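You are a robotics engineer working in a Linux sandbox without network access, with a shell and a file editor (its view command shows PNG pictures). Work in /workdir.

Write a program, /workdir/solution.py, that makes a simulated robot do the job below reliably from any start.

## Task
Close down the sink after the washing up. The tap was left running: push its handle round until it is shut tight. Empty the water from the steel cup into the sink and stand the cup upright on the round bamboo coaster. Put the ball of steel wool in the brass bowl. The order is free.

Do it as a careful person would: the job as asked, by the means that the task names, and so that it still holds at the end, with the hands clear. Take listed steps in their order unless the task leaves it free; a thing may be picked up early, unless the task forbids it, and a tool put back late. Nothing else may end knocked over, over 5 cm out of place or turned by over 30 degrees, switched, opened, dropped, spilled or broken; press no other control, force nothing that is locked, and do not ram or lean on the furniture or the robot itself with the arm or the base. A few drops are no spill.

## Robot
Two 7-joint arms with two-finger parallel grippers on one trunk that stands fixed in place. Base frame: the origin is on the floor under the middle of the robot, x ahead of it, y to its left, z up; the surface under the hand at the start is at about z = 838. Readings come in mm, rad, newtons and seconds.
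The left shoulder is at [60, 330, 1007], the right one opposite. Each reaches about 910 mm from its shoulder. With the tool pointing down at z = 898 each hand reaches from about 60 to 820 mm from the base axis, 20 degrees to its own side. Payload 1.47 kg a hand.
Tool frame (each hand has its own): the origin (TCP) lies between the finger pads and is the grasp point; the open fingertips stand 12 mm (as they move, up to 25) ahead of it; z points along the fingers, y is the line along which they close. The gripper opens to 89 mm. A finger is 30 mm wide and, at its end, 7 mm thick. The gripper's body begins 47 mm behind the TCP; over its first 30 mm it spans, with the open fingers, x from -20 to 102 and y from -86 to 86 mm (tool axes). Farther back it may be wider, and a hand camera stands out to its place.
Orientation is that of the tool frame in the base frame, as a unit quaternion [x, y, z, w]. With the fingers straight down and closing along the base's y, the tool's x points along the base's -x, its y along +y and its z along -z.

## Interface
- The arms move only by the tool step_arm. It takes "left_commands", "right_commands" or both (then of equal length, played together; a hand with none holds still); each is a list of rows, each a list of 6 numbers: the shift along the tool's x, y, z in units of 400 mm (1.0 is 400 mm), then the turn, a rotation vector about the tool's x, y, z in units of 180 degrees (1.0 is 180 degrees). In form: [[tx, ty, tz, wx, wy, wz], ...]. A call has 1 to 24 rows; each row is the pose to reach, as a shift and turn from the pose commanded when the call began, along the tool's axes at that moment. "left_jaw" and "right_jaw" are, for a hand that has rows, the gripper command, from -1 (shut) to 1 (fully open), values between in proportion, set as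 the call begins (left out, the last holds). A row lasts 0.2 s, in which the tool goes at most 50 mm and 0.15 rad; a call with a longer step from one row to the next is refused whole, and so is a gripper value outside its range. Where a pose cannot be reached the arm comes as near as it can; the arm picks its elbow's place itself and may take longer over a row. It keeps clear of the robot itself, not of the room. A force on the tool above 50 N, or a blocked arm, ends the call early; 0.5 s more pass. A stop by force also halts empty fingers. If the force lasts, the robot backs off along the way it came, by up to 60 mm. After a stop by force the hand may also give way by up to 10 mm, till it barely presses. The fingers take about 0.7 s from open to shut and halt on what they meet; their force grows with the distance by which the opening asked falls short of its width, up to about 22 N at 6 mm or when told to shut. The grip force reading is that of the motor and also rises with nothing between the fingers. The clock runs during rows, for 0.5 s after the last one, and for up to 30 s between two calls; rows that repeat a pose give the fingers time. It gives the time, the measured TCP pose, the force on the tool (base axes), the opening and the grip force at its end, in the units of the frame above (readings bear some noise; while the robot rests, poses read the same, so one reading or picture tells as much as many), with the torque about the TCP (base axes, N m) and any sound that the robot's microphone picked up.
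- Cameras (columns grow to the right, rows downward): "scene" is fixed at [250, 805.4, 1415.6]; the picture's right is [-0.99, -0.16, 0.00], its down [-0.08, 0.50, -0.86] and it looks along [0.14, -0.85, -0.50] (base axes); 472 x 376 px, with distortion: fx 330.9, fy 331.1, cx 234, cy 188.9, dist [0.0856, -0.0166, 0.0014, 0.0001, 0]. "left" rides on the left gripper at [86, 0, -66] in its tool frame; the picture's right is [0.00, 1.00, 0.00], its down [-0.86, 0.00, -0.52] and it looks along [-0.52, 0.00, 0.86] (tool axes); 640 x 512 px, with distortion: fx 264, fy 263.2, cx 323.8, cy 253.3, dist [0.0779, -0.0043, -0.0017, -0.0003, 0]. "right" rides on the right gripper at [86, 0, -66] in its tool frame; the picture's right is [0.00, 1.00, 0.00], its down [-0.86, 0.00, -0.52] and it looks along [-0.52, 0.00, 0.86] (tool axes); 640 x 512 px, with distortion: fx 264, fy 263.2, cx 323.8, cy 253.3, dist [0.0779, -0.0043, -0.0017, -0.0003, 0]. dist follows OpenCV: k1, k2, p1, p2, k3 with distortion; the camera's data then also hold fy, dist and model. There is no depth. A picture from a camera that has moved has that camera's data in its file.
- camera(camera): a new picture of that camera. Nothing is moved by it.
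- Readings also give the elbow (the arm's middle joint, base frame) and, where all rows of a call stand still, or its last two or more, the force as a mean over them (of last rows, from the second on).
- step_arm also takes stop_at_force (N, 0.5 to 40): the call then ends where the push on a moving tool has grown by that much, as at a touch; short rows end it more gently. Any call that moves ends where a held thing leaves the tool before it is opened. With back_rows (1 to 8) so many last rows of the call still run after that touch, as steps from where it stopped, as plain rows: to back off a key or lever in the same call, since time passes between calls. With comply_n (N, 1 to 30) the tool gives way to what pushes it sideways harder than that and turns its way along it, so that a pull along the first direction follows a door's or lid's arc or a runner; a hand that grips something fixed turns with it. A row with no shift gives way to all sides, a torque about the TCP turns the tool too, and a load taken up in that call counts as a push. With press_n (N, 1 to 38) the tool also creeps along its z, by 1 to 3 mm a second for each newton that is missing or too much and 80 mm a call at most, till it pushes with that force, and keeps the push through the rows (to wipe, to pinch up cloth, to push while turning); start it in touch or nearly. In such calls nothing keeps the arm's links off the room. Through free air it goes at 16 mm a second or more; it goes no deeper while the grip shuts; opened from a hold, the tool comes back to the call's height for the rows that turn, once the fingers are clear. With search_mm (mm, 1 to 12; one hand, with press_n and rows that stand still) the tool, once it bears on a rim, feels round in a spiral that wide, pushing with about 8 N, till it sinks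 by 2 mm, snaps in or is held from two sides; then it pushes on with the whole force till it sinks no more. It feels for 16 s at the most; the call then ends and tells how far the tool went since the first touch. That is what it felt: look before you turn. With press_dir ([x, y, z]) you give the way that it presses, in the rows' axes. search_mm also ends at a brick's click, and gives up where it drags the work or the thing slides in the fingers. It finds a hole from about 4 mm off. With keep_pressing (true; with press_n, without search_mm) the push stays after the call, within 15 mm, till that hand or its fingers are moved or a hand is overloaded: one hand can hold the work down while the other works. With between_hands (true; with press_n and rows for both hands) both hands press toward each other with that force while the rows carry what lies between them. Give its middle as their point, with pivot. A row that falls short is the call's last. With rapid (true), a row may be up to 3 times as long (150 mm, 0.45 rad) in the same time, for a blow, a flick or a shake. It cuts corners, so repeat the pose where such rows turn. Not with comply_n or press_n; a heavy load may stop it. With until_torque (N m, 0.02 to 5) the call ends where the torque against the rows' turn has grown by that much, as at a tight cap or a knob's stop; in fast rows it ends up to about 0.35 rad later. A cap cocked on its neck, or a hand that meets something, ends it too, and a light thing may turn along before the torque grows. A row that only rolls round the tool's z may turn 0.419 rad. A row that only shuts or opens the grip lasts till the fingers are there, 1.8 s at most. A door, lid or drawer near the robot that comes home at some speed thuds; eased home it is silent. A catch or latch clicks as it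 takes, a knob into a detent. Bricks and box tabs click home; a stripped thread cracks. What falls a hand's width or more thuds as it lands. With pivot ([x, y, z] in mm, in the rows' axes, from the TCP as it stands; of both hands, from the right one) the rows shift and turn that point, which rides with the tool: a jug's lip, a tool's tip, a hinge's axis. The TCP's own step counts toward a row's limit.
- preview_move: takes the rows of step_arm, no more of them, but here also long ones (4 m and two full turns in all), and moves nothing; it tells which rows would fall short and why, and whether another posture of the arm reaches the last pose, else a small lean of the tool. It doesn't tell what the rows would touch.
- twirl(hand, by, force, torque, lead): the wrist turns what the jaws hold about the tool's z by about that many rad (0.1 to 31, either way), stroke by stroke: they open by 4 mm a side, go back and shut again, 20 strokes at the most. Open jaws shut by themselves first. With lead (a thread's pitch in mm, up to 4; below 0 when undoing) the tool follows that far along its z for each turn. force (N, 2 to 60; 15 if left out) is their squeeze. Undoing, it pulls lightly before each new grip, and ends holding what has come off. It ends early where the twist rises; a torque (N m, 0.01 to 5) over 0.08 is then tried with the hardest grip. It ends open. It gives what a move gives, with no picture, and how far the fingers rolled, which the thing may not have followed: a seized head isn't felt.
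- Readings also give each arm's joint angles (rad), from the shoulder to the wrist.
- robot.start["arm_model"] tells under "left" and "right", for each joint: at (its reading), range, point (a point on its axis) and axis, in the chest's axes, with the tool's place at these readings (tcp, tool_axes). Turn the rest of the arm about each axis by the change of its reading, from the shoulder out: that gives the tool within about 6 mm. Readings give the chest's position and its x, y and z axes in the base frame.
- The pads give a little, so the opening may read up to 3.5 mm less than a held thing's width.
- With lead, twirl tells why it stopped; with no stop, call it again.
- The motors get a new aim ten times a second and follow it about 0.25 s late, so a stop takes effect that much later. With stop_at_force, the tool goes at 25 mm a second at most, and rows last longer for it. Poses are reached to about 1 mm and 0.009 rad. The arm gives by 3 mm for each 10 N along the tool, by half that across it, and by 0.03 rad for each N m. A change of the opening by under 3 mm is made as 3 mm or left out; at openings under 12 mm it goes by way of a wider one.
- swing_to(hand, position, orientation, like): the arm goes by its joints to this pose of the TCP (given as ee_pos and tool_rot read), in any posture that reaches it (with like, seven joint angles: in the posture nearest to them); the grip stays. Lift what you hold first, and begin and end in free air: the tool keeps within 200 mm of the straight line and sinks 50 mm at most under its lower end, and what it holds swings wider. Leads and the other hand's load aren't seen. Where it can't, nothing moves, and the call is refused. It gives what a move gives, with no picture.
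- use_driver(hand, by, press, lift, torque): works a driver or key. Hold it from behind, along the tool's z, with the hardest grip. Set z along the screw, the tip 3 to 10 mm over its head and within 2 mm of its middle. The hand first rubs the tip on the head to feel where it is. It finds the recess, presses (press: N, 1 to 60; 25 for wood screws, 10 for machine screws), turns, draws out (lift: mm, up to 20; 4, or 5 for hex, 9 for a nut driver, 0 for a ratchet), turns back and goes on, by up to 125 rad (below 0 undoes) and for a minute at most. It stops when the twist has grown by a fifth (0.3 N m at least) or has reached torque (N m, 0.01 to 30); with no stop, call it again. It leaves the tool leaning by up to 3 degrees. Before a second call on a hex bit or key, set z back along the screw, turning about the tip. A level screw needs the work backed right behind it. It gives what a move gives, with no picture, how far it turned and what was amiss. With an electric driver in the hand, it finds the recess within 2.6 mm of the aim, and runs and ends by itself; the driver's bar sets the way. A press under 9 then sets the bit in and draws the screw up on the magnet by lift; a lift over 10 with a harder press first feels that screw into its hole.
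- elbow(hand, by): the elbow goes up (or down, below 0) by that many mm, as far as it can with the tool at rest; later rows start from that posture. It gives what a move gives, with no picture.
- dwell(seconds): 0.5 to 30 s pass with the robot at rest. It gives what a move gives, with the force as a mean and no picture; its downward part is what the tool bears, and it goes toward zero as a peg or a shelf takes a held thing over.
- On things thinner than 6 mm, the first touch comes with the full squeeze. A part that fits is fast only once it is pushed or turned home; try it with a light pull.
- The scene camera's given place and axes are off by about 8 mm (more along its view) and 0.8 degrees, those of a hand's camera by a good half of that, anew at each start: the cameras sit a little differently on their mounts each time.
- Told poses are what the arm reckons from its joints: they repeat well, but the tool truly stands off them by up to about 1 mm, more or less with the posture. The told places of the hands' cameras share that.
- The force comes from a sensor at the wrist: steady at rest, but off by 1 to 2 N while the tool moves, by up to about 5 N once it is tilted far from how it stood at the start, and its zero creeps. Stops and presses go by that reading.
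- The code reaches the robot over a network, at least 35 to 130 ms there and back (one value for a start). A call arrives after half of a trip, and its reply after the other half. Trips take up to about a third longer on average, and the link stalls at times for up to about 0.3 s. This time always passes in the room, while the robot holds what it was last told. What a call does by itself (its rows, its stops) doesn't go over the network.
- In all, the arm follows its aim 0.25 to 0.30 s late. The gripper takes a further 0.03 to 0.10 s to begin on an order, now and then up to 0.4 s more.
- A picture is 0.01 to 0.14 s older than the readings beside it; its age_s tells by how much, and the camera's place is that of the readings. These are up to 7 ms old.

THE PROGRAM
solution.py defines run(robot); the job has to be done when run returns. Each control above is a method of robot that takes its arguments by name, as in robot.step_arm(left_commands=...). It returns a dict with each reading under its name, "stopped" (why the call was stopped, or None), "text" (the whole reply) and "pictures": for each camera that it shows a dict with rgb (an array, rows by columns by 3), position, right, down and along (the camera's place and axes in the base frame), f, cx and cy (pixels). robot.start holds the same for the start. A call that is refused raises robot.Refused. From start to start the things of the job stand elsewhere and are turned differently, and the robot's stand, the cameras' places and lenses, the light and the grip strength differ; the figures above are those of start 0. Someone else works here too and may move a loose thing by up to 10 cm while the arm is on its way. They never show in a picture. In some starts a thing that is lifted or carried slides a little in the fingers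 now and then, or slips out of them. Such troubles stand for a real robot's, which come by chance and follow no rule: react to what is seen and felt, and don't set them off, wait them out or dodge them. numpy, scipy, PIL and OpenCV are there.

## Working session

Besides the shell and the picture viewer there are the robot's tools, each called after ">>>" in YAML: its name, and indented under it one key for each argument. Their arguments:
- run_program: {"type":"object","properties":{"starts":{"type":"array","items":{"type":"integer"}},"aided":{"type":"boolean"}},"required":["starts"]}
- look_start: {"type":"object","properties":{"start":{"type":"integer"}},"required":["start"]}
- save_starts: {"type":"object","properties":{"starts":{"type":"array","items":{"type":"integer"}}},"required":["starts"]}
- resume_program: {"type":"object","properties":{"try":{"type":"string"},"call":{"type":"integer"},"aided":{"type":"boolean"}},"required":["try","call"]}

Start 0 reads:
t: 0.0
left_ee_pos: [299.1, 113.5, 1274.9]
left_tool_rot: [-0.001, 1.0, 0.0, 0.0]
left_contact_force: [0.0, 0.0, 0.0]
left_wrist_torque: [0.0, 0.0, 0.0]
left_grip_width: 88.7
left_gripper_force: 0.1
left_joint angles: [0.73, -0.272, 0.005, 1.396, 0.0, 2.019, -2.407]
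left_elbow: [39.0, 348.9, 1303.2]
right_ee_pos: [354.3, -602.0, 1200.1]
right_tool_rot: [0.001, 1.0, -0.002, 0.0]
right_contact_force: [0.0, 0.0, 0.0]
right_wrist_torque: [0.0, 0.0, 0.0]
right_grip_width: 88.7
right_gripper_force: 0.0
right_joint angles: [-0.75, -0.166, 0.005, 1.543, -0.002, 1.763, 2.396]
right_elbow: [63.1, -332.0, 1305.2]
chest position: [-0.3, 0.2, 1007.1]
chest axes: [[1.0, -0.0002, 0.0], [0.0002, 1.0, 0.0], [0.0, 0.0, 1.0]]
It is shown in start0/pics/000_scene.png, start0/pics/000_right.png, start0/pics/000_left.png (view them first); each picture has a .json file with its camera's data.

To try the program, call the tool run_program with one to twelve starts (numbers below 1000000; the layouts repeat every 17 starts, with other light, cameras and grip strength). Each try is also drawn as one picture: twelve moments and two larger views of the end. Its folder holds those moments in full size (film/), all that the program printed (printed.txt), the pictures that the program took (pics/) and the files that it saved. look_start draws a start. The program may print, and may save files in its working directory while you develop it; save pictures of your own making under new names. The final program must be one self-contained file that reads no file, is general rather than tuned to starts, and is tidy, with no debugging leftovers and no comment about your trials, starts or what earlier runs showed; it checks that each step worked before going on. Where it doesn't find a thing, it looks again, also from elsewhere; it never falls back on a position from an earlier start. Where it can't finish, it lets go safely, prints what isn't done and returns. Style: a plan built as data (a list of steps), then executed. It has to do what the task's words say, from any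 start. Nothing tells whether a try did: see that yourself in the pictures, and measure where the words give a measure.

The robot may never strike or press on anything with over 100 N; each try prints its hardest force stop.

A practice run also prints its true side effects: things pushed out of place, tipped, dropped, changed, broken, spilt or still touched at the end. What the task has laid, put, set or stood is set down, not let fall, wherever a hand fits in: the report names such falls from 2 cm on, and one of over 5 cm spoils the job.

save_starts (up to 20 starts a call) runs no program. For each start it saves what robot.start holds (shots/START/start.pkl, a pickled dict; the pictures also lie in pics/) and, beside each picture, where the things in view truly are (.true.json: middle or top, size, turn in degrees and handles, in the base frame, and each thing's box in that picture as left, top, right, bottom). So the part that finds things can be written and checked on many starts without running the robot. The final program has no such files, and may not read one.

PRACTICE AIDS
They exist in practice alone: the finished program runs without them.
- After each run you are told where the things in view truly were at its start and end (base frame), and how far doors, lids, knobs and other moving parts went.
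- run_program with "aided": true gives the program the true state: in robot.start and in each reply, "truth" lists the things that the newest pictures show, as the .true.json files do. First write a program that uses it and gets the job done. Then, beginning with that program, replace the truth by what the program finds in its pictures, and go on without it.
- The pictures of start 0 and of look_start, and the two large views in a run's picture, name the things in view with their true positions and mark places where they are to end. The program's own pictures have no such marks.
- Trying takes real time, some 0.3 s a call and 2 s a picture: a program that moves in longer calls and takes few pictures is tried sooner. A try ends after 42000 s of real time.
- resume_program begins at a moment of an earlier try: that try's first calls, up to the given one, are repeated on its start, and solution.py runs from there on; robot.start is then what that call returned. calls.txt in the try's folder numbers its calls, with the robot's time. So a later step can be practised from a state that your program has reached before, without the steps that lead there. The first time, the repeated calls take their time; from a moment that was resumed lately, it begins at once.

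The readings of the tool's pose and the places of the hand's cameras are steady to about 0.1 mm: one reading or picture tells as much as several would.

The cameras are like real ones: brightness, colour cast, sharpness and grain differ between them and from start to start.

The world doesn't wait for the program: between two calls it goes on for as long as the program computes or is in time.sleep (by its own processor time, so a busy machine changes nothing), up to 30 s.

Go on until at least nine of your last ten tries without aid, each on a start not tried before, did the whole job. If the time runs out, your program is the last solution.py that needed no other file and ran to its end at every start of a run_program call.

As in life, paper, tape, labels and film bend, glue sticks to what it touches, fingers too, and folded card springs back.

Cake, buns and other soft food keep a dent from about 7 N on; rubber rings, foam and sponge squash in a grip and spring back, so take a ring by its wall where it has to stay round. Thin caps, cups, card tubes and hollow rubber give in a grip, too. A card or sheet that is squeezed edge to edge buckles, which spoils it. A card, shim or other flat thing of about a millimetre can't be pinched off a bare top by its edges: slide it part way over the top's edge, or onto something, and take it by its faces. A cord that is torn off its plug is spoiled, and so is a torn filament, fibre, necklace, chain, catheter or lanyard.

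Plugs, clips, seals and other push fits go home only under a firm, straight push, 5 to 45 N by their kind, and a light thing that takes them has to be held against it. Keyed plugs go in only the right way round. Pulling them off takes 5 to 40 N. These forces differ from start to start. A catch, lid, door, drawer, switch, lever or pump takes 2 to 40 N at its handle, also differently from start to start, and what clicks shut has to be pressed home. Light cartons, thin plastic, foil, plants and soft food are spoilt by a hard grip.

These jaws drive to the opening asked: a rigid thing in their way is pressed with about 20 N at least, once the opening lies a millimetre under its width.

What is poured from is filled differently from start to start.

```bash
cd /workdir; ls -laR . | head -50; for f in start0/pics/*.json; do echo $f; cat $f; echo; done; python3 -c "import numpy, scipy, cv2, PIL, sys; print(sys.version, numpy.__version__, scipy.__version__, cv2.__version__)"; nproc; free -g
```

```text
.:
total 16
drwxr-xr-x  4 agent agent 4096 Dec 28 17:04 .
drwxr-xr-x 22 root  root  4096 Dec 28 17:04 ..
drwxr-xr-x  2 agent agent 4096 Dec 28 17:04 pics
drwxr-xr-x  3 agent agent 4096 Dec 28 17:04 start0

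./pics:
total 8
drwxr-xr-x 2 agent agent 4096 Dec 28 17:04 .
drwxr-xr-x 4 agent agent 4096 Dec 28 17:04 ..

./start0:
total 12
drwxr-xr-x 3 agent agent 4096 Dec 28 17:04 .
drwxr-xr-x 4 agent agent 4096 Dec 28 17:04 ..
drwxr-xr-x 2 agent agent 4096 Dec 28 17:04 pics

./start0/pics:
total 1260
drwxr-xr-x 2 agent agent   4096 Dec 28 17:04 .
drwxr-xr-x 3 agent agent   4096 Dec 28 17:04 ..
-rw-r--r-- 1 agent agent    275 Jan  1  1970 000_left.json
-rw-r--r-- 1 agent agent 500907 Jan  1  1970 000_left.png
-rw-r--r-- 1 agent agent    275 Jan  1  1970 000_right.json
-rw-r--r-- 1 agent agent 460346 Jan  1  1970 000_right.png
-rw-r--r-- 1 agent agent    275 Jan  1  1970 000_scene.json
-rw-r--r-- 1 agent agent 301306 Jan  1  1970 000_scene.png
start0/pics/000_left.json
{"position": [212.3, 113.7, 1340.6], "right": [-0.0005, 1.0, -0.0005], "down": [0.8562, 0.0006, 0.5167], "along": [0.5167, -0.0002, -0.8562], "f": 264.0, "cx": 323.8, "cy": 253.3, "fy": 263.2, "dist": [0.0779, -0.0043, -0.0017, -0.0003, 0], "model": "radial", "age_s": 0.044}
start0/pics/000_right.json
{"position": [269.6, -601.7, 1267.7], "right": [0.0018, 1.0, -0.0042], "down": [0.8563, 0.0006, 0.5165], "along": [0.5165, -0.0046, -0.8563], "f": 264.0, "cx": 323.8, "cy": 253.3, "fy": 263.2, "dist": [0.0779, -0.0043, -0.0017, -0.0003, 0], "model": "radial", "age_s": 0.041}
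start0/pics/000_scene.json
{"position": [250.0, 805.4, 1415.6], "right": [-0.9867, -0.1625, 0.0], "down": [-0.0816, 0.4956, -0.8647], "along": [0.1405, -0.8532, -0.5022], "f": 330.9, "cx": 234.0, "cy": 188.9, "fy": 331.1, "dist": [0.0856, -0.0166, 0.0014, 0.0001, 0], "model": "radial", "age_s": 0.083}
3.13.15 (main, Aug  5 2026, 12:25:43) [GCC 15.3.0] 2.3.5 1.16.1 4.12.0
2
               total        used        free      shared  buff/cache   available
Mem:               3           0           3           0           0           3
Swap:              0           0           0
```

View /workdir/start0/pics/000_scene.png

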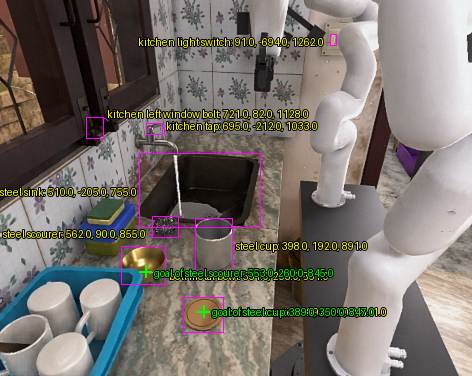

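View /workdir/start0/pics/000_right.png

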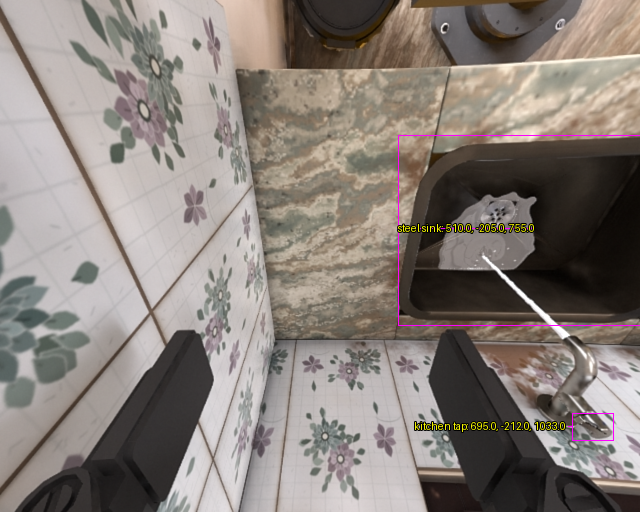

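View /workdir/start0/pics/000_left.png

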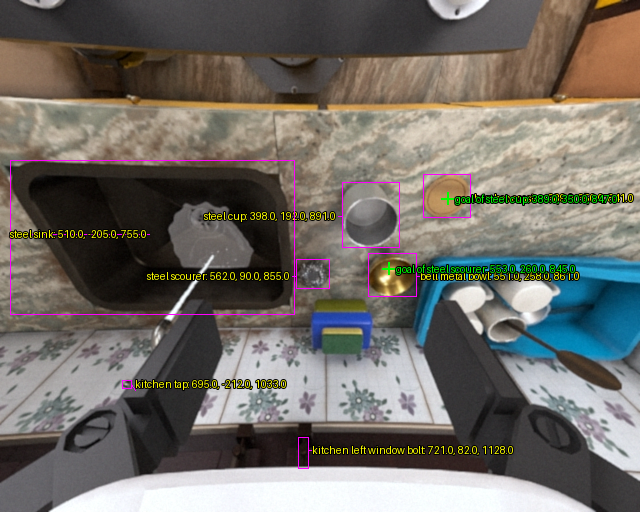

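>>> save_starts:
  starts: [0,1,2,3,4,5,6,7,8,9,10,11,12,13,14,15,16]

```text
shots/0: start.pkl, pics/000_scene.true.json, pics/000_right.true.json, pics/000_left.true.json
shots/1: start.pkl, pics/000_scene.true.json, pics/000_right.true.json, pics/000_left.true.json
shots/2: start.pkl, pics/000_scene.true.json, pics/000_right.true.json, pics/000_left.true.json
shots/3: start.pkl, pics/000_scene.true.json, pics/000_right.true.json, pics/000_left.true.json
shots/4: start.pkl, pics/000_scene.true.json, pics/000_right.true.json, pics/000_left.true.json
shots/5: start.pkl, pics/000_scene.true.json, pics/000_right.true.json, pics/000_left.true.json
shots/6: start.pkl, pics/000_scene.true.json, pics/000_right.true.json, pics/000_left.true.json
shots/7: start.pkl, pics/000_scene.true.json, pics/000_right.true.json, pics/000_left.true.json
shots/8: start.pkl, pics/000_scene.true.json, pics/000_right.true.json, pics/000_left.true.json
shots/9: start.pkl, pics/000_scene.true.json, pics/000_right.true.json, pics/000_left.true.json
shots/10: start.pkl, pics/000_scene.true.json, pics/000_right.true.json, pics/000_left.true.json
shots/11: start.pkl, pics/000_scene.true.json, pics/000_right.true.json, pics/000_left.true.json
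shots/12: start.pkl, pics/000_scene.true.json, pics/000_right.true.json, pics/000_left.true.json
shots/13: start.pkl, pics/000_scene.true.json, pics/000_right.true.json, pics/000_left.true.json
shots/14: start.pkl, pics/000_scene.true.json, pics/000_right.true.json, pics/000_left.true.json
shots/15: start.pkl, pics/000_scene.true.json, pics/000_right.true.json, pics/000_left.true.json
shots/16: start.pkl, pics/000_scene.true.json, pics/000_right.true.json, pics/000_left.true.json
```

```bash
cd /workdir; ls -R shots/0; cat shots/0/pics/*.true.json; python3 -c "
import pickle, pprint
s=pickle.load(open('shots/0/start.pkl','rb'))
for k,v in s.items():
    if k=='pictures':
        for c,p in v.items():
            print(c,{a:(b if a!='rgb' else b.shape) for a,b in p.items()})
    else:
        print(k); pprint.pprint(v)
"
```

```text
shots/0:
pics
start.pkl

shots/0/pics:
000_left.json
000_left.png
000_left.true.json
000_right.json
000_right.png
000_right.true.json
000_scene.json
000_scene.png
000_scene.true.json
{"time_s": 0.0, "things": [{"name": "kitchen tap", "centre": [695.0, -212.0, 1033.0], "handles": [[679.0, -235.0, 1037.0]], "moves": "turns", "axis": [0.0, 0.0, 1.0], "pivot": [700.0, -205.0, 1025.0], "now": 55.0, "shut_open": [0.0, 90.0], "box": [122, 380, 131, 388]}, {"name": "steel cup", "centre": [398.0, 192.0, 891.0], "size": [88.0, 84.0, 105.0], "yaw": -139.0, "tilt": 0, "foot_top_z": [838.0, 943.0], "box": [342, 182, 399, 247]}, {"name": "steel sink", "centre": [510.0, -205.0, 755.0], "size": [468.0, 328.0, 170.0], "yaw": -90.0, "tilt": 0, "foot_top_z": [670.0, 840.0], "box": [10, 160, 294, 314]}, {"name": "bamboo coaster", "centre": [389.0, 350.0, 841.0], "size": [84.0, 84.0, 6.0], "yaw": -94.0, "tilt": 0, "foot_top_z": [838.0, 844.0], "box": [423, 174,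 470, 217]}, {"name": "steel scourer", "centre": [562.0, 90.0, 855.0], "size": [74.0, 74.0, 35.0], "yaw": 81.0, "tilt": 0, "foot_top_z": [838.0, 873.0], "box": [296, 259, 329, 288]}, {"name": "bell metal bowl", "centre": [551.0, 258.0, 861.0], "size": [95.0, 98.0, 46.0], "yaw": -132.0, "tilt": 0, "foot_top_z": [838.0, 884.0], "box": [368, 253, 416, 296]}, {"name": "kitchen light switch", "centre": [91.0, -694.0, 1262.0], "handles": [[91.0, -693.0, 1248.0]], "moves": "turns", "axis": [-1.0, 0.0, 0.0], "pivot": [91.0, -697.0, 1263.0], "now": 22.0, "shut_open": [0.0, 22.0]}, {"name": "kitchen left window bolt", "centre": [721.0, 82.0, 1128.0], "handles": [[704.0, 82.0, 1135.0]], "moves": "slides", "axis": [0.0, 0.0, -1.0], "now": 32.0, "shut_open": [0.0, 32.0], "box": [298, 437, 308, 468]}]}{"time_s": 0.0, "things": [{"name": "kitchen tap", "centre": [695.0, -212.0, 1033.0], "handles": [[679.0, -235.0, 1037.0]], "moves": "turns", "axis": [0.0, 0.0, 1.0], "pivot": [700.0, -205.0, 1025.0], "now": 55.0, "shut_open": [0.0, 90.0], "box": [572, 413, 613, 440]}, {"name": "steel cup", "centre": [398.0, 192.0, 891.0], "size": [88.0, 84.0, 105.0], "yaw": -139.0, "tilt": 0, "foot_top_z": [838.0, 943.0]}, {"name": "steel sink", "centre": [510.0, -205.0, 755.0], "size": [468.0, 328.0, 170.0], "yaw": -90.0, "tilt": 0, "foot_top_z": [670.0, 840.0], "box": [398, 135, 665, 325]}, {"name": "bamboo coaster", "centre": [389.0, 350.0, 841.0], "size": [84.0, 84.0, 6.0], "yaw": -94.0, "tilt": 0, "foot_top_z": [838.0, 844.0]}, {"name": "steel scourer", "centre": [562.0, 90.0, 855.0], "size": [74.0, 74.0, 35.0], "yaw": 81.0, "tilt": 0, "foot_top_z": [838.0, 873.0]}, {"name": "bell metal bowl", "centre": [551.0, 258.0, 861.0], "size": [95.0, 98.0, 46.0], "yaw": -132.0, "tilt": 0, "foot_top_z": [838.0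, 884.0]}, {"name": "kitchen light switch", "centre": [91.0, -694.0, 1262.0], "handles": [[91.0, -693.0, 1248.0]], "moves": "turns", "axis": [-1.0, 0.0, 0.0], "pivot": [91.0, -697.0, 1263.0], "now": 22.0, "shut_open": [0.0, 22.0]}, {"name": "kitchen left window bolt", "centre": [721.0, 82.0, 1128.0], "handles": [[704.0, 82.0, 1135.0]], "moves": "slides", "axis": [0.0, 0.0, -1.0], "now": 32.0, "shut_open": [0.0, 32.0]}]}{"time_s": 0.0, "things": [{"name": "kitchen tap", "centre": [695.0, -212.0, 1033.0], "handles": [[679.0, -235.0, 1037.0]], "moves": "turns", "axis": [0.0, 0.0, 1.0], "pivot": [700.0, -205.0, 1025.0], "now": 55.0, "shut_open": [0.0, 90.0], "box": [146, 123, 162, 134]}, {"name": "steel cup", "centre": [398.0, 192.0, 891.0], "size": [88.0, 84.0, 105.0], "yaw": -139.0, "tilt": 0, "foot_top_z": [838.0, 943.0], "box": [195, 218, 232, 270]}, {"name": "steel sink", "centre": [510.0, -205.0, 755.0], "size": [468.0, 328.0, 170.0], "yaw": -90.0, "tilt": 0, "foot_top_z": [670.0, 840.0], "box": [139, 153, 260, 227]}, {"name": "bamboo coaster", "centre": [389.0, 350.0, 841.0], "size": [84.0, 84.0, 6.0], "yaw": -94.0, "tilt": 0, "foot_top_z": [838.0, 844.0], "box": [183, 297, 223, 332]}, {"name": "steel scourer", "centre": [562.0, 90.0, 855.0], "size": [74.0, 74.0, 35.0], "yaw": 81.0, "tilt": 0, "foot_top_z": [838.0, 873.0], "box": [152, 216, 178, 237]}, {"name": "bell metal bowl", "centre": [551.0, 258.0, 861.0], "size": [95.0, 98.0, 46.0], "yaw": -132.0, "tilt": 0, "foot_top_z": [838.0, 884.0], "box": [121, 246, 165, 284]}, {"name": "kitchen light switch", "centre": [91.0, -694.0, 1262.0], "handles": [[91.0, -693.0, 1248.0]], "moves": "turns", "axis": [-1.0, 0.0, 0.0], "pivot": [91.0, -697.0, 1263.0], "now": 22.0, "shut_open": [0.0, 22.0], "box": [330, 34, 336, 45]},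 {"name": "kitchen left window bolt", "centre": [721.0, 82.0, 1128.0], "handles": [[704.0, 82.0, 1135.0]], "moves": "slides", "axis": [0.0, 0.0, -1.0], "now": 32.0, "shut_open": [0.0, 32.0], "box": [86, 117, 103, 138]}]}stopped
None
text
('t: 0.0\n'
 'left_ee_pos: [299.1, 113.5, 1274.9]\n'
 'left_tool_rot: [-0.001, 1.0, 0.0, 0.0]\n'
 'left_contact_force: [0.0, 0.0, 0.0]\n'
 'left_wrist_torque: [0.0, 0.0, 0.0]\n'
 'left_grip_width: 88.7\n'
 'left_gripper_force: 0.1\n'
 'left_joint angles: [0.73, -0.272, 0.005, 1.396, 0.0, 2.019, -2.407]\n'
 'left_elbow: [39.0, 348.9, 1303.2]\n'
 'right_ee_pos: [354.3, -602.0, 1200.1]\n'
 'right_tool_rot: [0.001, 1.0, -0.002, 0.0]\n'
 'right_contact_force: [0.0, 0.0, 0.0]\n'
 'right_wrist_torque: [0.0, 0.0, 0.0]\n'
 'right_grip_width: 88.7\n'
 'right_gripper_force: 0.0\n'
 'right_joint angles: [-0.75, -0.166, 0.005, 1.543, -0.002, 1.763, 2.396]\n'
 'right_elbow: [63.1, -332.0, 1305.2]\n'
 'chest position: [-0.3, 0.2, 1007.1]\n'
 'chest axes: [[1.0, -0.0002, 0.0], [0.0002, 1.0, 0.0], [0.0, 0.0, 1.0]]')
t
0.0
left_ee_pos
[299.1, 113.5, 1274.9]
left_tool_rot
[-0.001, 1.0, 0.0, 0.0]
left_contact_force
[0.0, 0.0, 0.0]
left_wrist_torque
[0.0, 0.0, 0.0]
left_grip_width
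88.7
left_gripper_force
0.1
left_joint angles
[0.73, -0.272, 0.005, 1.396, 0.0, 2.019, -2.407]
left_elbow
[39.0, 348.9, 1303.2]
right_ee_pos
[354.3, -602.0, 1200.1]
right_tool_rot
[0.001, 1.0, -0.002, 0.0]
right_contact_force
[0.0, 0.0, 0.0]
right_wrist_torque
[0.0, 0.0, 0.0]
right_grip_width
88.7
right_gripper_force
0.0
right_joint angles
[-0.75, -0.166, 0.005, 1.543, -0.002, 1.763, 2.396]
right_elbow
[63.1, -332.0, 1305.2]
chest position
[-0.3, 0.2, 1007.1]
chest axes
[[1.0, -0.0002, 0.0], [0.0002, 1.0, 0.0], [0.0, 0.0, 1.0]]
scene {'position': array([ 250. ,  805.4, 1415.6]), 'right': array([-0.9867, -0.1625,  0.    ]), 'down': array([-0.0816,  0.4956, -0.8647]), 'along': array([ 0.1405, -0.8532, -0.5022]), 'f': 330.9, 'cx': 234.0, 'cy': 188.9, 'fy': 331.1, 'dist': array([ 0.0856, -0.0166,  0.0014,  0.0001,  0.    ]), 'model': 'radial', 'age_s': 0.083, 'rgb': (376, 472, 3)}
right {'position': array([ 269.6, -601.7, 1267.7]), 'right': array([ 0.0018,  1.    , -0.0042]), 'down': array([8.563e-01, 6.000e-04, 5.165e-01]), 'along': array([ 0.5165, -0.0046, -0.8563]), 'f': 264.0, 'cx': 323.8, 'cy': 253.3, 'fy': 263.2, 'dist': array([ 0.0779, -0.0043, -0.0017, -0.0003,  0.    ]), 'model': 'radial', 'age_s': 0.041, 'rgb': (512, 640, 3)}
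left {'position': array([ 212.3,  113.7, 1340.6]), 'right': array([-5.e-04,  1.e+00, -5.e-04]), 'down': array([8.562e-01, 6.000e-04, 5.167e-01]), 'along': array([ 5.167e-01, -2.000e-04, -8.562e-01]), 'f': 264.0, 'cx': 323.8, 'cy': 253.3, 'fy': 263.2, 'dist': array([ 0.0779, -0.0043, -0.0017, -0.0003,  0.    ]), 'model': 'radial', 'age_s': 0.044, 'rgb': (512, 640, 3)}
arm_model
{'left': {'at': [0.72867, -0.27314, 0.00541, 1.39557, 0.00052, 2.019, -2.40611],
          'axis': [[0.0, 0.0, -1.0],
                   [0.6659, 0.746, 0.0],
                   [0.2012, -0.1796, -0.963],
                   [0.6697, 0.7426, 0.0014],
                   [-0.6688, 0.604, -0.4334],
                   [0.6699, 0.7424, 0.0009],
                   [-0.0006, -0.0007, 1.0]],
          'point': [[60.0, 330.0, 0.0],
                    [60.0, 330.0, 0.0],
                    [1.1, 382.6, 282.1],
                    [38.6, 348.7, 296.3],
                    [242.6, 164.3, 514.6],
                    [242.6, 164.3, 514.6],
                    [299.1, 113.4, 417.6]],
          'range': [[-3.05433, 3.05433],
                    [-2.02458, 2.05949],
                    [-3.05433, 3.05433],
                    [-0.05236, 3.15905],
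                    [-3.05433, 3.05433],
                    [-1.65806, 3.10669],
                    [-3.05433, 3.05433]],
          'slides': [False, False, False, False, False, False, False],
          'tcp': [299.2, 113.5, 267.8],
          'tool_axes': [[-1.0, -0.0014, -0.0006],
                        [-0.0014, 1.0, 0.0007],
                        [0.0006, 0.0007, -1.0]]},
 'right': {'at': [-0.75049,
                  -0.16616,
                  0.00489,
                  1.5427,
                  -0.00105,
                  1.76313,
                  2.39669],
           'axis': [[0.0, 0.0, 1.0],
                    [0.682, 0.7314, 0.0],
                    [-0.121, 0.1128, 0.9862],
                    [0.6784, 0.7347, -0.0008],
                    [0.7209, -0.6656, 0.1931],
                    [0.6786, 0.7345, -0.0018],
                    [0.0002, -0.0027, -1.0]],
           'point': [[60.0, -330.0, 0.0],
                     [60.0, -330.0, 0.0],
                     [24.5, -296.9, 289.0],
                     [62.6, -332.1, 297.6],
                     [298.6, -549.8, 439.8],
                     [298.6, -549.8, 439.8],
                     [354.4, -601.7, 343.0]],
           'range': [[-3.05433, 3.05433],
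                     [-2.02458, 2.05949],
                     [-3.05433, 3.05433],
                     [-0.05236, 3.15905],
                     [-3.05433, 3.05433],
                     [-1.65806, 3.10669],
                     [-3.05433, 3.05433]],
           'slides': [False, False, False, False, False, False, False],
           'tcp': [354.4, -602.1, 193.2],
           'tool_axes': [[-1.0, 0.0009, -0.0002],
                         [0.0009, 1.0, -0.0027],
                         [0.0002, -0.0027, -1.0]]}}
```

```bash
cd /workdir; python3 -c "
import pickle, json
for i in range(17):
    s=pickle.load(open(f'shots/{i}/start.pkl','rb'))
    T={}
    for c in ['scene','left','right']:
        for t in json.load(open(f'shots/{i}/pics/000_{c}.true.json'))['things']: T[t['name']]=t
    print('==',i, s['left_ee_pos'], s['left_tool_rot'], s['right_ee_pos'], s['chest position'], s['pictures']['scene']['position'], s['pictures']['left']['f'],s['pictures']['left']['rgb'].shape)
    for n,t in T.items():
        if 'switch' in n or 'bolt' in n: continue
        print('   ',{k:v for k,v in t.items() if k not in('box','moves','tilt','axis')})
"
python3 -c "
from PIL import Image
for c,(w,h) in dict(left=(640,512),scene=(472,376),right=(640,512)).items():
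  for part in range(2):
    im=Image.new('RGB',(w*3,h*3))
    for k in range(9):
        i=part*9+k
        if i>16: break
        im.paste(Image.open(f'/workdir/shots/{i}/pics/000_{c}.png').convert('RGB').resize((w,h)),((k%3)*w,(k//3)*h))
    im.save(f'/workdir/pics/m_{c}_{part}.png')
"
```

```text
== 0 [299.1, 113.5, 1274.9] [-0.001, 1.0, 0.0, 0.0] [354.3, -602.0, 1200.1] [-0.3, 0.2, 1007.1] [ 250.   805.4 1415.6] 264.0 (512, 640, 3)
    {'name': 'kitchen tap', 'centre': [695.0, -212.0, 1033.0], 'handles': [[679.0, -235.0, 1037.0]], 'pivot': [700.0, -205.0, 1025.0], 'now': 55.0, 'shut_open': [0.0, 90.0]}
    {'name': 'steel cup', 'centre': [398.0, 192.0, 891.0], 'size': [88.0, 84.0, 105.0], 'yaw': -139.0, 'foot_top_z': [838.0, 943.0]}
    {'name': 'steel sink', 'centre': [510.0, -205.0, 755.0], 'size': [468.0, 328.0, 170.0], 'yaw': -90.0, 'foot_top_z': [670.0, 840.0]}
    {'name': 'bamboo coaster', 'centre': [389.0, 350.0, 841.0], 'size': [84.0, 84.0, 6.0], 'yaw': -94.0, 'foot_top_z': [838.0, 844.0]}
    {'name': 'steel scourer', 'centre': [562.0, 90.0, 855.0], 'size': [74.0, 74.0, 35.0], 'yaw': 81.0, 'foot_top_z': [838.0, 873.0]}
    {'name': 'bell metal bowl', 'centre': [551.0, 258.0, 861.0], 'size': [95.0, 98.0, 46.0], 'yaw': -132.0, 'foot_top_z': [838.0, 884.0]}
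== 1 [365.8, 139.3, 1252.9] [0.001, 1.0, 0.0, 0.0] [357.0, -598.7, 1185.9] [-0.0, 0.0, 1006.7] [ -10.7  902.  1280.6] 264.0 (512, 640, 3)
    {'name': 'kitchen tap', 'centre': [695.0, -212.0, 1033.0], 'handles': [[679.0, -234.0, 1037.0]], 'pivot': [700.0, -205.0, 1025.0], 'now': 55.0, 'shut_open': [0.0, 90.0]}
    {'name': 'steel cup', 'centre': [330.0, 100.0, 891.0], 'size': [88.0, 84.0, 105.0], 'yaw': 173.0, 'foot_top_z': [838.0, 943.0]}
    {'name': 'steel sink', 'centre': [510.0, -205.0, 755.0], 'size': [468.0, 328.0, 170.0], 'yaw': -90.0, 'foot_top_z': [670.0, 840.0]}
    {'name': 'bamboo coaster', 'centre': [363.0, 465.0, 841.0], 'size': [84.0, 84.0, 6.0], 'yaw': 21.0, 'foot_top_z': [838.0, 844.0]}
    {'name': 'steel scourer', 'centre': [566.0, 117.0, 855.0], 'size': [74.0, 74.0, 35.0], 'yaw': -76.0, 'foot_top_z': [838.0, 873.0]}
    {'name': 'bell metal bowl', 'centre': [450.0, 243.0, 861.0], 'size': [95.0, 98.0, 46.0], 'yaw': -145.0, 'foot_top_z': [838.0, 884.0]}
== 2 [357.6, 160.2, 1187.8] [0.0, 1.0, 0.0, 0.0] [335.0, -621.3, 1232.5] [-0.1, 0.0, 1007.1] [ 303.2  867.6 1207.6] 264.0 (512, 640, 3)
    {'name': 'kitchen tap', 'centre': [695.0, -262.0, 1033.0], 'handles': [[679.0, -284.0, 1037.0]], 'pivot': [700.0, -255.0, 1025.0], 'now': 55.0, 'shut_open': [0.0, 90.0]}
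    {'name': 'steel cup', 'centre': [342.0, 127.0, 891.0], 'size': [88.0, 84.0, 105.0], 'yaw': 149.0, 'foot_top_z': [838.0, 943.0]}
    {'name': 'steel sink', 'centre': [510.0, -255.0, 755.0], 'size': [468.0, 328.0, 170.0], 'yaw': -90.0, 'foot_top_z': [670.0, 840.0]}
    {'name': 'bamboo coaster', 'centre': [277.0, 334.0, 841.0], 'size': [84.0, 84.0, 6.0], 'yaw': 4.0, 'foot_top_z': [838.0, 844.0]}
    {'name': 'steel scourer', 'centre': [518.0, 33.0, 855.0], 'size': [74.0, 74.0, 35.0], 'yaw': 77.0, 'foot_top_z': [838.0, 873.0]}
    {'name': 'bell metal bowl', 'centre': [386.0, 310.0, 861.0], 'size': [95.0, 98.0, 46.0], 'yaw': -70.0, 'foot_top_z': [838.0, 884.0]}
    {'name': 'white mug', 'centre': [577.0, 370.0, 887.0], 'size': [111.0, 72.0, 90.0], 'yaw': 80.0, 'foot_top_z': [842.0, 932.0], 'handles': [[586.0, 418.0, 881.0]]}
    {'name': 'sponge', 'centre': [688.0, 106.0, 938.0], 'corners': [[715.0, 63.0, 935.0], [715.0, 146.0, 947.0], [661.0, 146.0, 947.0], [661.0, 64.0, 947.0]], 'top_z': 950.0}
== 3 [363.4, 148.1, 1233.7] [-0.001, 1.0, 0.001, 0.0] [261.0, -543.8, 1277.4] [-0.1, 0.1, 1007.0] [ 609.6  913.5 1348.1] 264.0 (512, 640, 3)
    {'name': 'kitchen tap', 'centre': [795.0, -262.0, 1033.0], 'handles': [[779.0, -285.0, 1037.0]], 'pivot': [800.0, -255.0, 1025.0], 'now': 55.0, 'shut_open': [0.0, 90.0]}
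    {'name': 'steel cup', 'centre': [457.0, 83.0, 891.0], 'size': [88.0, 84.0, 105.0], 'yaw': -42.0, 'foot_top_z': [838.0, 943.0]}
    {'name': 'steel sink', 'centre': [610.0, -255.0, 755.0], 'size': [468.0, 328.0, 170.0], 'yaw': -90.0, 'foot_top_z': [670.0, 840.0]}
    {'name': 'bamboo coaster', 'centre': [385.0, 244.0, 841.0], 'size': [84.0, 84.0, 6.0], 'yaw': -126.0, 'foot_top_z': [838.0, 844.0]}
    {'name': 'steel scourer', 'centre': [657.0, 24.0, 855.0], 'size': [74.0, 74.0, 35.0], 'yaw': -86.0, 'foot_top_z': [838.0, 873.0]}
    {'name': 'bell metal bowl', 'centre': [490.0, 389.0, 861.0], 'size': [95.0, 98.0, 46.0], 'yaw': 7.0, 'foot_top_z': [838.0, 884.0]}
== 4 [348.0, 179.7, 1179.9] [0.0, 1.0, 0.0, 0.0] [356.0, -163.7, 1200.7] [0.1, -0.1, 1007.1] [ 360.2  954.  1434.5] 264.0 (512, 640, 3)
    {'name': 'kitchen tap', 'centre': [745.0, -212.0, 1033.0], 'handles': [[729.0, -234.0, 1037.0]], 'pivot': [750.0, -205.0, 1025.0], 'now': 55.0, 'shut_open': [0.0, 90.0]}
    {'name': 'steel cup', 'centre': [380.0, 122.0, 891.0], 'size': [88.0, 84.0, 105.0], 'yaw': 105.0, 'foot_top_z': [838.0, 943.0]}
    {'name': 'steel sink', 'centre': [560.0, -205.0, 755.0], 'size': [468.0, 328.0, 170.0], 'yaw': -90.0, 'foot_top_z': [670.0, 840.0]}
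    {'name': 'bamboo coaster', 'centre': [526.0, 241.0, 841.0], 'size': [84.0, 84.0, 6.0], 'yaw': 25.0, 'foot_top_z': [838.0, 844.0]}
    {'name': 'steel scourer', 'centre': [621.0, 104.0, 855.0], 'size': [74.0, 74.0, 35.0], 'yaw': -77.0, 'foot_top_z': [838.0, 873.0]}
    {'name': 'bell metal bowl', 'centre': [462.0, 390.0, 861.0], 'size': [95.0, 98.0, 46.0], 'yaw': 66.0, 'foot_top_z': [838.0, 884.0]}
== 5 [376.0, 108.8, 1227.2] [0.0, 1.0, 0.0, 0.0] [349.8, -176.3, 1183.8] [0.1, -0.1, 1007.1] [ 458.2  901.9 1288.6] 264.0 (512, 640, 3)
    {'name': 'kitchen tap', 'centre': [745.0, -212.0, 1033.0], 'handles': [[729.0, -234.0, 1037.0]], 'pivot': [750.0, -205.0, 1025.0], 'now': 55.0, 'shut_open': [0.0, 90.0]}
    {'name': 'steel cup', 'centre': [466.0, 146.0, 891.0], 'size': [88.0, 84.0, 105.0], 'yaw': -9.0, 'foot_top_z': [838.0, 943.0]}
    {'name': 'steel sink', 'centre': [560.0, -205.0, 755.0], 'size': [468.0, 328.0, 170.0], 'yaw': -90.0, 'foot_top_z': [670.0, 840.0]}
    {'name': 'bamboo coaster', 'centre': [454.0, 302.0, 841.0], 'size': [84.0, 84.0, 6.0], 'yaw': -3.0, 'foot_top_z': [838.0, 844.0]}
    {'name': 'steel scourer', 'centre': [626.0, 61.0, 855.0], 'size': [74.0, 74.0, 35.0], 'yaw': 7.0, 'foot_top_z': [838.0, 873.0]}
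    {'name': 'bell metal bowl', 'centre': [609.0, 217.0, 861.0], 'size': [95.0, 98.0, 46.0], 'yaw': -150.0, 'foot_top_z': [838.0, 884.0]}
== 6 [355.2, 165.0, 1250.0] [0.0, 1.0, 0.001, -0.001] [355.4, -600.5, 1186.5] [0.0, 0.0, 1006.8] [  60.1  907.  1289.3] 264.0 (512, 640, 3)
    {'name': 'kitchen tap', 'centre': [745.0, -212.0, 1033.0], 'handles': [[729.0, -235.0, 1037.0]], 'pivot': [750.0, -205.0, 1025.0], 'now': 55.0, 'shut_open': [0.0, 90.0]}
    {'name': 'steel cup', 'centre': [366.0, 127.0, 891.0], 'size': [88.0, 84.0, 105.0], 'yaw': -57.0, 'foot_top_z': [838.0, 943.0]}
    {'name': 'steel sink', 'centre': [560.0, -205.0, 755.0], 'size': [468.0, 328.0, 170.0], 'yaw': -90.0, 'foot_top_z': [670.0, 840.0]}
    {'name': 'bamboo coaster', 'centre': [391.0, 458.0, 841.0], 'size': [84.0, 84.0, 6.0], 'yaw': -22.0, 'foot_top_z': [838.0, 844.0]}
    {'name': 'steel scourer', 'centre': [499.0, 92.0, 855.0], 'size': [74.0, 74.0, 35.0], 'yaw': 66.0, 'foot_top_z': [838.0, 873.0]}
    {'name': 'bell metal bowl', 'centre': [545.0, 231.0, 861.0], 'size': [95.0, 98.0, 46.0], 'yaw': -89.0, 'foot_top_z': [838.0, 884.0]}
== 7 [378.5, 99.8, 1199.6] [0.0, 1.0, 0.0, 0.0] [327.2, -214.9, 1234.9] [0.0, 0.0, 1007.0] [ 316.3  850.9 1440.6] 264.0 (512, 640, 3)
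    {'name': 'kitchen tap', 'centre': [845.0, -312.0, 1033.0], 'handles': [[829.0, -335.0, 1037.0]], 'pivot': [850.0, -305.0, 1025.0], 'now': 55.0, 'shut_open': [0.0, 90.0]}
    {'name': 'steel cup', 'centre': [463.0, 8.0, 891.0], 'size': [88.0, 84.0, 105.0], 'yaw': 155.0, 'foot_top_z': [838.0, 943.0]}
    {'name': 'steel sink', 'centre': [660.0, -305.0, 755.0], 'size': [468.0, 328.0, 170.0], 'yaw': -90.0, 'foot_top_z': [670.0, 840.0]}
    {'name': 'bamboo coaster', 'centre': [516.0, 300.0, 841.0], 'size': [84.0, 84.0, 6.0], 'yaw': -74.0, 'foot_top_z': [838.0, 844.0]}
    {'name': 'steel scourer', 'centre': [643.0, 30.0, 855.0], 'size': [74.0, 74.0, 35.0], 'yaw': -94.0, 'foot_top_z': [838.0, 873.0]}
    {'name': 'bell metal bowl', 'centre': [581.0, 157.0, 861.0], 'size': [95.0, 98.0, 46.0], 'yaw': 19.0, 'foot_top_z': [838.0, 884.0]}
== 8 [368.9, 131.2, 1194.7] [0.0, 1.0, -0.001, 0.001] [282.5, -521.7, 1256.4] [0.1, 0.0, 1007.1] [ 426.4 1013.6 1271.3] 264.0 (512, 640, 3)
    {'name': 'kitchen tap', 'centre': [745.0, -212.0, 1033.0], 'handles': [[729.0, -235.0, 1037.0]], 'pivot': [750.0, -205.0, 1025.0], 'now': 55.0, 'shut_open': [0.0, 90.0]}
    {'name': 'steel cup', 'centre': [455.0, 100.0, 891.0], 'size': [88.0, 84.0, 105.0], 'yaw': -29.0, 'foot_top_z': [838.0, 943.0]}
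    {'name': 'steel sink', 'centre': [560.0, -205.0, 755.0], 'size': [468.0, 328.0, 170.0], 'yaw': -90.0, 'foot_top_z': [670.0, 840.0]}
    {'name': 'bamboo coaster', 'centre': [478.0, 478.0, 841.0], 'size': [84.0, 84.0, 6.0], 'yaw': -16.0, 'foot_top_z': [838.0, 844.0]}
    {'name': 'steel scourer', 'centre': [602.0, 129.0, 855.0], 'size': [74.0, 74.0, 35.0], 'yaw': -55.0, 'foot_top_z': [838.0, 873.0]}
    {'name': 'bell metal bowl', 'centre': [495.0, 357.0, 861.0], 'size': [95.0, 98.0, 46.0], 'yaw': -173.0, 'foot_top_z': [838.0, 884.0]}
    {'name': 'sponge', 'centre': [738.0, 155.0, 938.0], 'corners': [[765.0, 113.0, 935.0], [765.0, 196.0, 947.0], [711.0, 196.0, 947.0], [711.0, 113.0, 947.0]], 'top_z': 950.0}
== 9 [346.4, 183.8, 1205.3] [0.001, 1.0, 0.0, 0.0] [289.7, -513.1, 1190.4] [-0.1, 0.1, 1007.0] [ 236.9 1134.4 1478. ] 264.0 (512, 640, 3)
    {'name': 'kitchen tap', 'centre': [745.0, -162.0, 1033.0], 'handles': [[729.0, -185.0, 1037.0]], 'pivot': [750.0, -155.0, 1025.0], 'now': 55.0, 'shut_open': [0.0, 90.0]}
    {'name': 'steel cup', 'centre': [475.0, 311.0, 891.0], 'size': [88.0, 84.0, 105.0], 'yaw': -178.0, 'foot_top_z': [838.0, 943.0]}
    {'name': 'steel sink', 'centre': [560.0, -155.0, 755.0], 'size': [468.0, 328.0, 170.0], 'yaw': -90.0, 'foot_top_z': [670.0, 840.0]}
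    {'name': 'bamboo coaster', 'centre': [357.0, 315.0, 841.0], 'size': [84.0, 84.0, 6.0], 'yaw': 7.0, 'foot_top_z': [838.0, 844.0]}
    {'name': 'steel scourer', 'centre': [573.0, 117.0, 855.0], 'size': [74.0, 74.0, 35.0], 'yaw': 147.0, 'foot_top_z': [838.0, 873.0]}
    {'name': 'bell metal bowl', 'centre': [602.0, 292.0, 861.0], 'size': [95.0, 98.0, 46.0], 'yaw': -168.0, 'foot_top_z': [838.0, 884.0]}
== 10 [309.9, 78.1, 1253.4] [0.001, 1.0, -0.001, 0.0] [326.8, -216.5, 1187.0] [0.0, -0.2, 1006.9] [ 353.  1272.4 1401.4] 264.0 (512, 640, 3)
    {'name': 'kitchen tap', 'centre': [745.0, -312.0, 1033.0], 'handles': [[729.0, -335.0, 1037.0]], 'pivot': [750.0, -305.0, 1025.0], 'now': 55.0, 'shut_open': [0.0, 90.0]}
    {'name': 'steel cup', 'centre': [358.0, 117.0, 891.0], 'size': [88.0, 84.0, 105.0], 'yaw': 37.0, 'foot_top_z': [838.0, 943.0]}
    {'name': 'steel sink', 'centre': [560.0, -305.0, 755.0], 'size': [468.0, 328.0, 170.0], 'yaw': -90.0, 'foot_top_z': [670.0, 840.0]}
    {'name': 'bamboo coaster', 'centre': [382.0, 321.0, 841.0], 'size': [84.0, 84.0, 6.0], 'yaw': 86.0, 'foot_top_z': [838.0, 844.0]}
    {'name': 'steel scourer', 'centre': [617.0, 9.0, 855.0], 'size': [74.0, 74.0, 35.0], 'yaw': -63.0, 'foot_top_z': [838.0, 873.0]}
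    {'name': 'bell metal bowl', 'centre': [605.0, 148.0, 861.0], 'size': [95.0, 98.0, 46.0], 'yaw': -132.0, 'foot_top_z': [838.0, 884.0]}
== 11 [343.6, 187.9, 1220.1] [0.0, 1.0, 0.0, 0.0] [364.4, -589.9, 1204.4] [-0.1, 0.1, 1007.2] [ 570.1 -106.8 2051.4] 264.0 (512, 640, 3)
    {'name': 'kitchen tap', 'centre': [745.0, -212.0, 1033.0], 'handles': [[729.0, -235.0, 1037.0]], 'pivot': [750.0, -205.0, 1025.0], 'now': 55.0, 'shut_open': [0.0, 90.0]}
    {'name': 'steel cup', 'centre': [352.0, 107.0, 891.0], 'size': [88.0, 84.0, 105.0], 'yaw': 100.0, 'foot_top_z': [838.0, 943.0]}
    {'name': 'steel sink', 'centre': [560.0, -205.0, 755.0], 'size': [468.0, 328.0, 170.0], 'yaw': -90.0, 'foot_top_z': [670.0, 840.0]}
    {'name': 'bamboo coaster', 'centre': [477.0, 272.0, 841.0], 'size': [84.0, 84.0, 6.0], 'yaw': 80.0, 'foot_top_z': [838.0, 844.0]}
    {'name': 'steel scourer', 'centre': [680.0, 288.0, 855.0], 'size': [74.0, 74.0, 35.0], 'yaw': 82.0, 'foot_top_z': [838.0, 873.0]}
    {'name': 'bell metal bowl', 'centre': [486.0, 403.0, 861.0], 'size': [95.0, 98.0, 46.0], 'yaw': 120.0, 'foot_top_z': [838.0, 884.0]}
== 12 [289.5, 135.8, 1269.4] [0.0, 1.0, 0.0, -0.001] [347.4, -180.5, 1242.3] [0.1, -0.1, 1007.1] [ 293.3  896.8 1332.8] 264.0 (512, 640, 3)
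    {'name': 'kitchen tap', 'centre': [845.0, -212.0, 1033.0], 'handles': [[829.0, -235.0, 1037.0]], 'pivot': [850.0, -205.0, 1025.0], 'now': 55.0, 'shut_open': [0.0, 90.0]}
    {'name': 'steel cup', 'centre': [443.0, 91.0, 891.0], 'size': [88.0, 84.0, 105.0], 'yaw': 161.0, 'foot_top_z': [838.0, 943.0]}
    {'name': 'steel sink', 'centre': [660.0, -205.0, 755.0], 'size': [468.0, 328.0, 170.0], 'yaw': -90.0, 'foot_top_z': [670.0, 840.0]}
    {'name': 'bamboo coaster', 'centre': [524.0, 291.0, 841.0], 'size': [84.0, 84.0, 6.0], 'yaw': -69.0, 'foot_top_z': [838.0, 844.0]}
    {'name': 'steel scourer', 'centre': [573.0, 85.0, 855.0], 'size': [74.0, 74.0, 35.0], 'yaw': 79.0, 'foot_top_z': [838.0, 873.0]}
    {'name': 'bell metal bowl', 'centre': [649.0, 229.0, 861.0], 'size': [95.0, 98.0, 46.0], 'yaw': 176.0, 'foot_top_z': [838.0, 884.0]}
== 13 [383.2, 80.6, 1221.2] [0.0, 1.0, 0.0, 0.001] [322.1, -222.4, 1193.0] [0.4, 0.1, 1007.0] [ 508.   909.1 1416.3] 264.0 (512, 640, 3)
    {'name': 'kitchen tap', 'centre': [695.0, -262.0, 1033.0], 'handles': [[679.0, -285.0, 1037.0]], 'pivot': [700.0, -255.0, 1025.0], 'now': 55.0, 'shut_open': [0.0, 90.0]}
    {'name': 'steel cup', 'centre': [370.0, 50.0, 891.0], 'size': [88.0, 84.0, 105.0], 'yaw': -90.0, 'foot_top_z': [838.0, 943.0]}
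    {'name': 'steel sink', 'centre': [510.0, -255.0, 755.0], 'size': [468.0, 328.0, 170.0], 'yaw': -90.0, 'foot_top_z': [670.0, 840.0]}
    {'name': 'bamboo coaster', 'centre': [310.0, 171.0, 841.0], 'size': [84.0, 84.0, 6.0], 'yaw': 122.0, 'foot_top_z': [838.0, 844.0]}
    {'name': 'steel scourer', 'centre': [486.0, 97.0, 855.0], 'size': [74.0, 74.0, 35.0], 'yaw': -12.0, 'foot_top_z': [838.0, 873.0]}
    {'name': 'bell metal bowl', 'centre': [410.0, 311.0, 861.0], 'size': [95.0, 98.0, 46.0], 'yaw': 44.0, 'foot_top_z': [838.0, 884.0]}
    {'name': 'sponge', 'centre': [688.0, 105.0, 938.0], 'corners': [[715.0, 63.0, 935.0], [715.0, 146.0, 947.0], [661.0, 146.0, 947.0], [661.0, 63.0, 947.0]], 'top_z': 950.0}
== 14 [351.5, 172.1, 1241.1] [0.001, 1.0, 0.001, 0.0] [290.2, -513.3, 1282.2] [-0.1, 0.1, 1007.0] [ 526.6  852.7 1372. ] 264.0 (512, 640, 3)
    {'name': 'kitchen tap', 'centre': [745.0, -162.0, 1033.0], 'handles': [[729.0, -185.0, 1037.0]], 'pivot': [750.0, -155.0, 1025.0], 'now': 55.0, 'shut_open': [0.0, 90.0]}
    {'name': 'steel cup', 'centre': [339.0, 189.0, 891.0], 'size': [88.0, 84.0, 105.0], 'yaw': -116.0, 'foot_top_z': [838.0, 943.0]}
    {'name': 'steel sink', 'centre': [560.0, -155.0, 755.0], 'size': [468.0, 328.0, 170.0], 'yaw': -90.0, 'foot_top_z': [670.0, 840.0]}
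    {'name': 'bamboo coaster', 'centre': [415.0, 349.0, 841.0], 'size': [84.0, 84.0, 6.0], 'yaw': -115.0, 'foot_top_z': [838.0, 844.0]}
    {'name': 'steel scourer', 'centre': [573.0, 175.0, 855.0], 'size': [74.0, 74.0, 35.0], 'yaw': -49.0, 'foot_top_z': [838.0, 873.0]}
    {'name': 'bell metal bowl', 'centre': [582.0, 320.0, 861.0], 'size': [95.0, 98.0, 46.0], 'yaw': -107.0, 'foot_top_z': [838.0, 884.0]}
== 15 [357.9, 158.8, 1252.2] [0.0, 1.0, 0.0, 0.0] [273.5, -531.4, 1282.5] [-0.1, -0.0, 1006.9] [-235.2 1134.9 1267.1] 264.0 (512, 640, 3)
    {'name': 'kitchen tap', 'centre': [745.0, -212.0, 1033.0], 'handles': [[729.0, -235.0, 1037.0]], 'pivot': [750.0, -205.0, 1025.0], 'now': 55.0, 'shut_open': [0.0, 90.0]}
    {'name': 'steel cup', 'centre': [389.0, 99.0, 891.0], 'size': [88.0, 84.0, 105.0], 'yaw': -166.0, 'foot_top_z': [838.0, 943.0]}
    {'name': 'steel sink', 'centre': [560.0, -205.0, 755.0], 'size': [468.0, 328.0, 170.0], 'yaw': -90.0, 'foot_top_z': [670.0, 840.0]}
    {'name': 'bamboo coaster', 'centre': [417.0, 430.0, 841.0], 'size': [84.0, 84.0, 6.0], 'yaw': -91.0, 'foot_top_z': [838.0, 844.0]}
    {'name': 'steel scourer', 'centre': [583.0, 61.0, 855.0], 'size': [74.0, 74.0, 35.0], 'yaw': 82.0, 'foot_top_z': [838.0, 873.0]}
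    {'name': 'bell metal bowl', 'centre': [509.0, 245.0, 861.0], 'size': [95.0, 98.0, 46.0], 'yaw': -171.0, 'foot_top_z': [838.0, 884.0]}
== 16 [370.3, 127.5, 1221.8] [0.0, 1.0, 0.0, 0.0] [271.4, -534.1, 1238.3] [0.0, -0.1, 1006.9] [ 343.4  750.6 1434.2] 264.0 (512, 640, 3)
    {'name': 'kitchen tap', 'centre': [745.0, -212.0, 1033.0], 'handles': [[729.0, -234.0, 1037.0]], 'pivot': [750.0, -205.0, 1025.0], 'now': 55.0, 'shut_open': [0.0, 90.0]}
    {'name': 'steel cup', 'centre': [475.0, 110.0, 891.0], 'size': [88.0, 84.0, 105.0], 'yaw': 4.0, 'foot_top_z': [838.0, 943.0]}
    {'name': 'steel sink', 'centre': [560.0, -205.0, 755.0], 'size': [468.0, 328.0, 170.0], 'yaw': -90.0, 'foot_top_z': [670.0, 840.0]}
    {'name': 'bamboo coaster', 'centre': [339.0, 276.0, 841.0], 'size': [84.0, 84.0, 6.0], 'yaw': 75.0, 'foot_top_z': [838.0, 844.0]}
    {'name': 'steel scourer', 'centre': [612.0, 133.0, 855.0], 'size': [74.0, 74.0, 35.0], 'yaw': 96.0, 'foot_top_z': [838.0, 873.0]}
    {'name': 'bell metal bowl', 'centre': [525.0, 268.0, 861.0], 'size': [95.0, 98.0, 46.0], 'yaw': 90.0, 'foot_top_z': [838.0, 884.0]}
```

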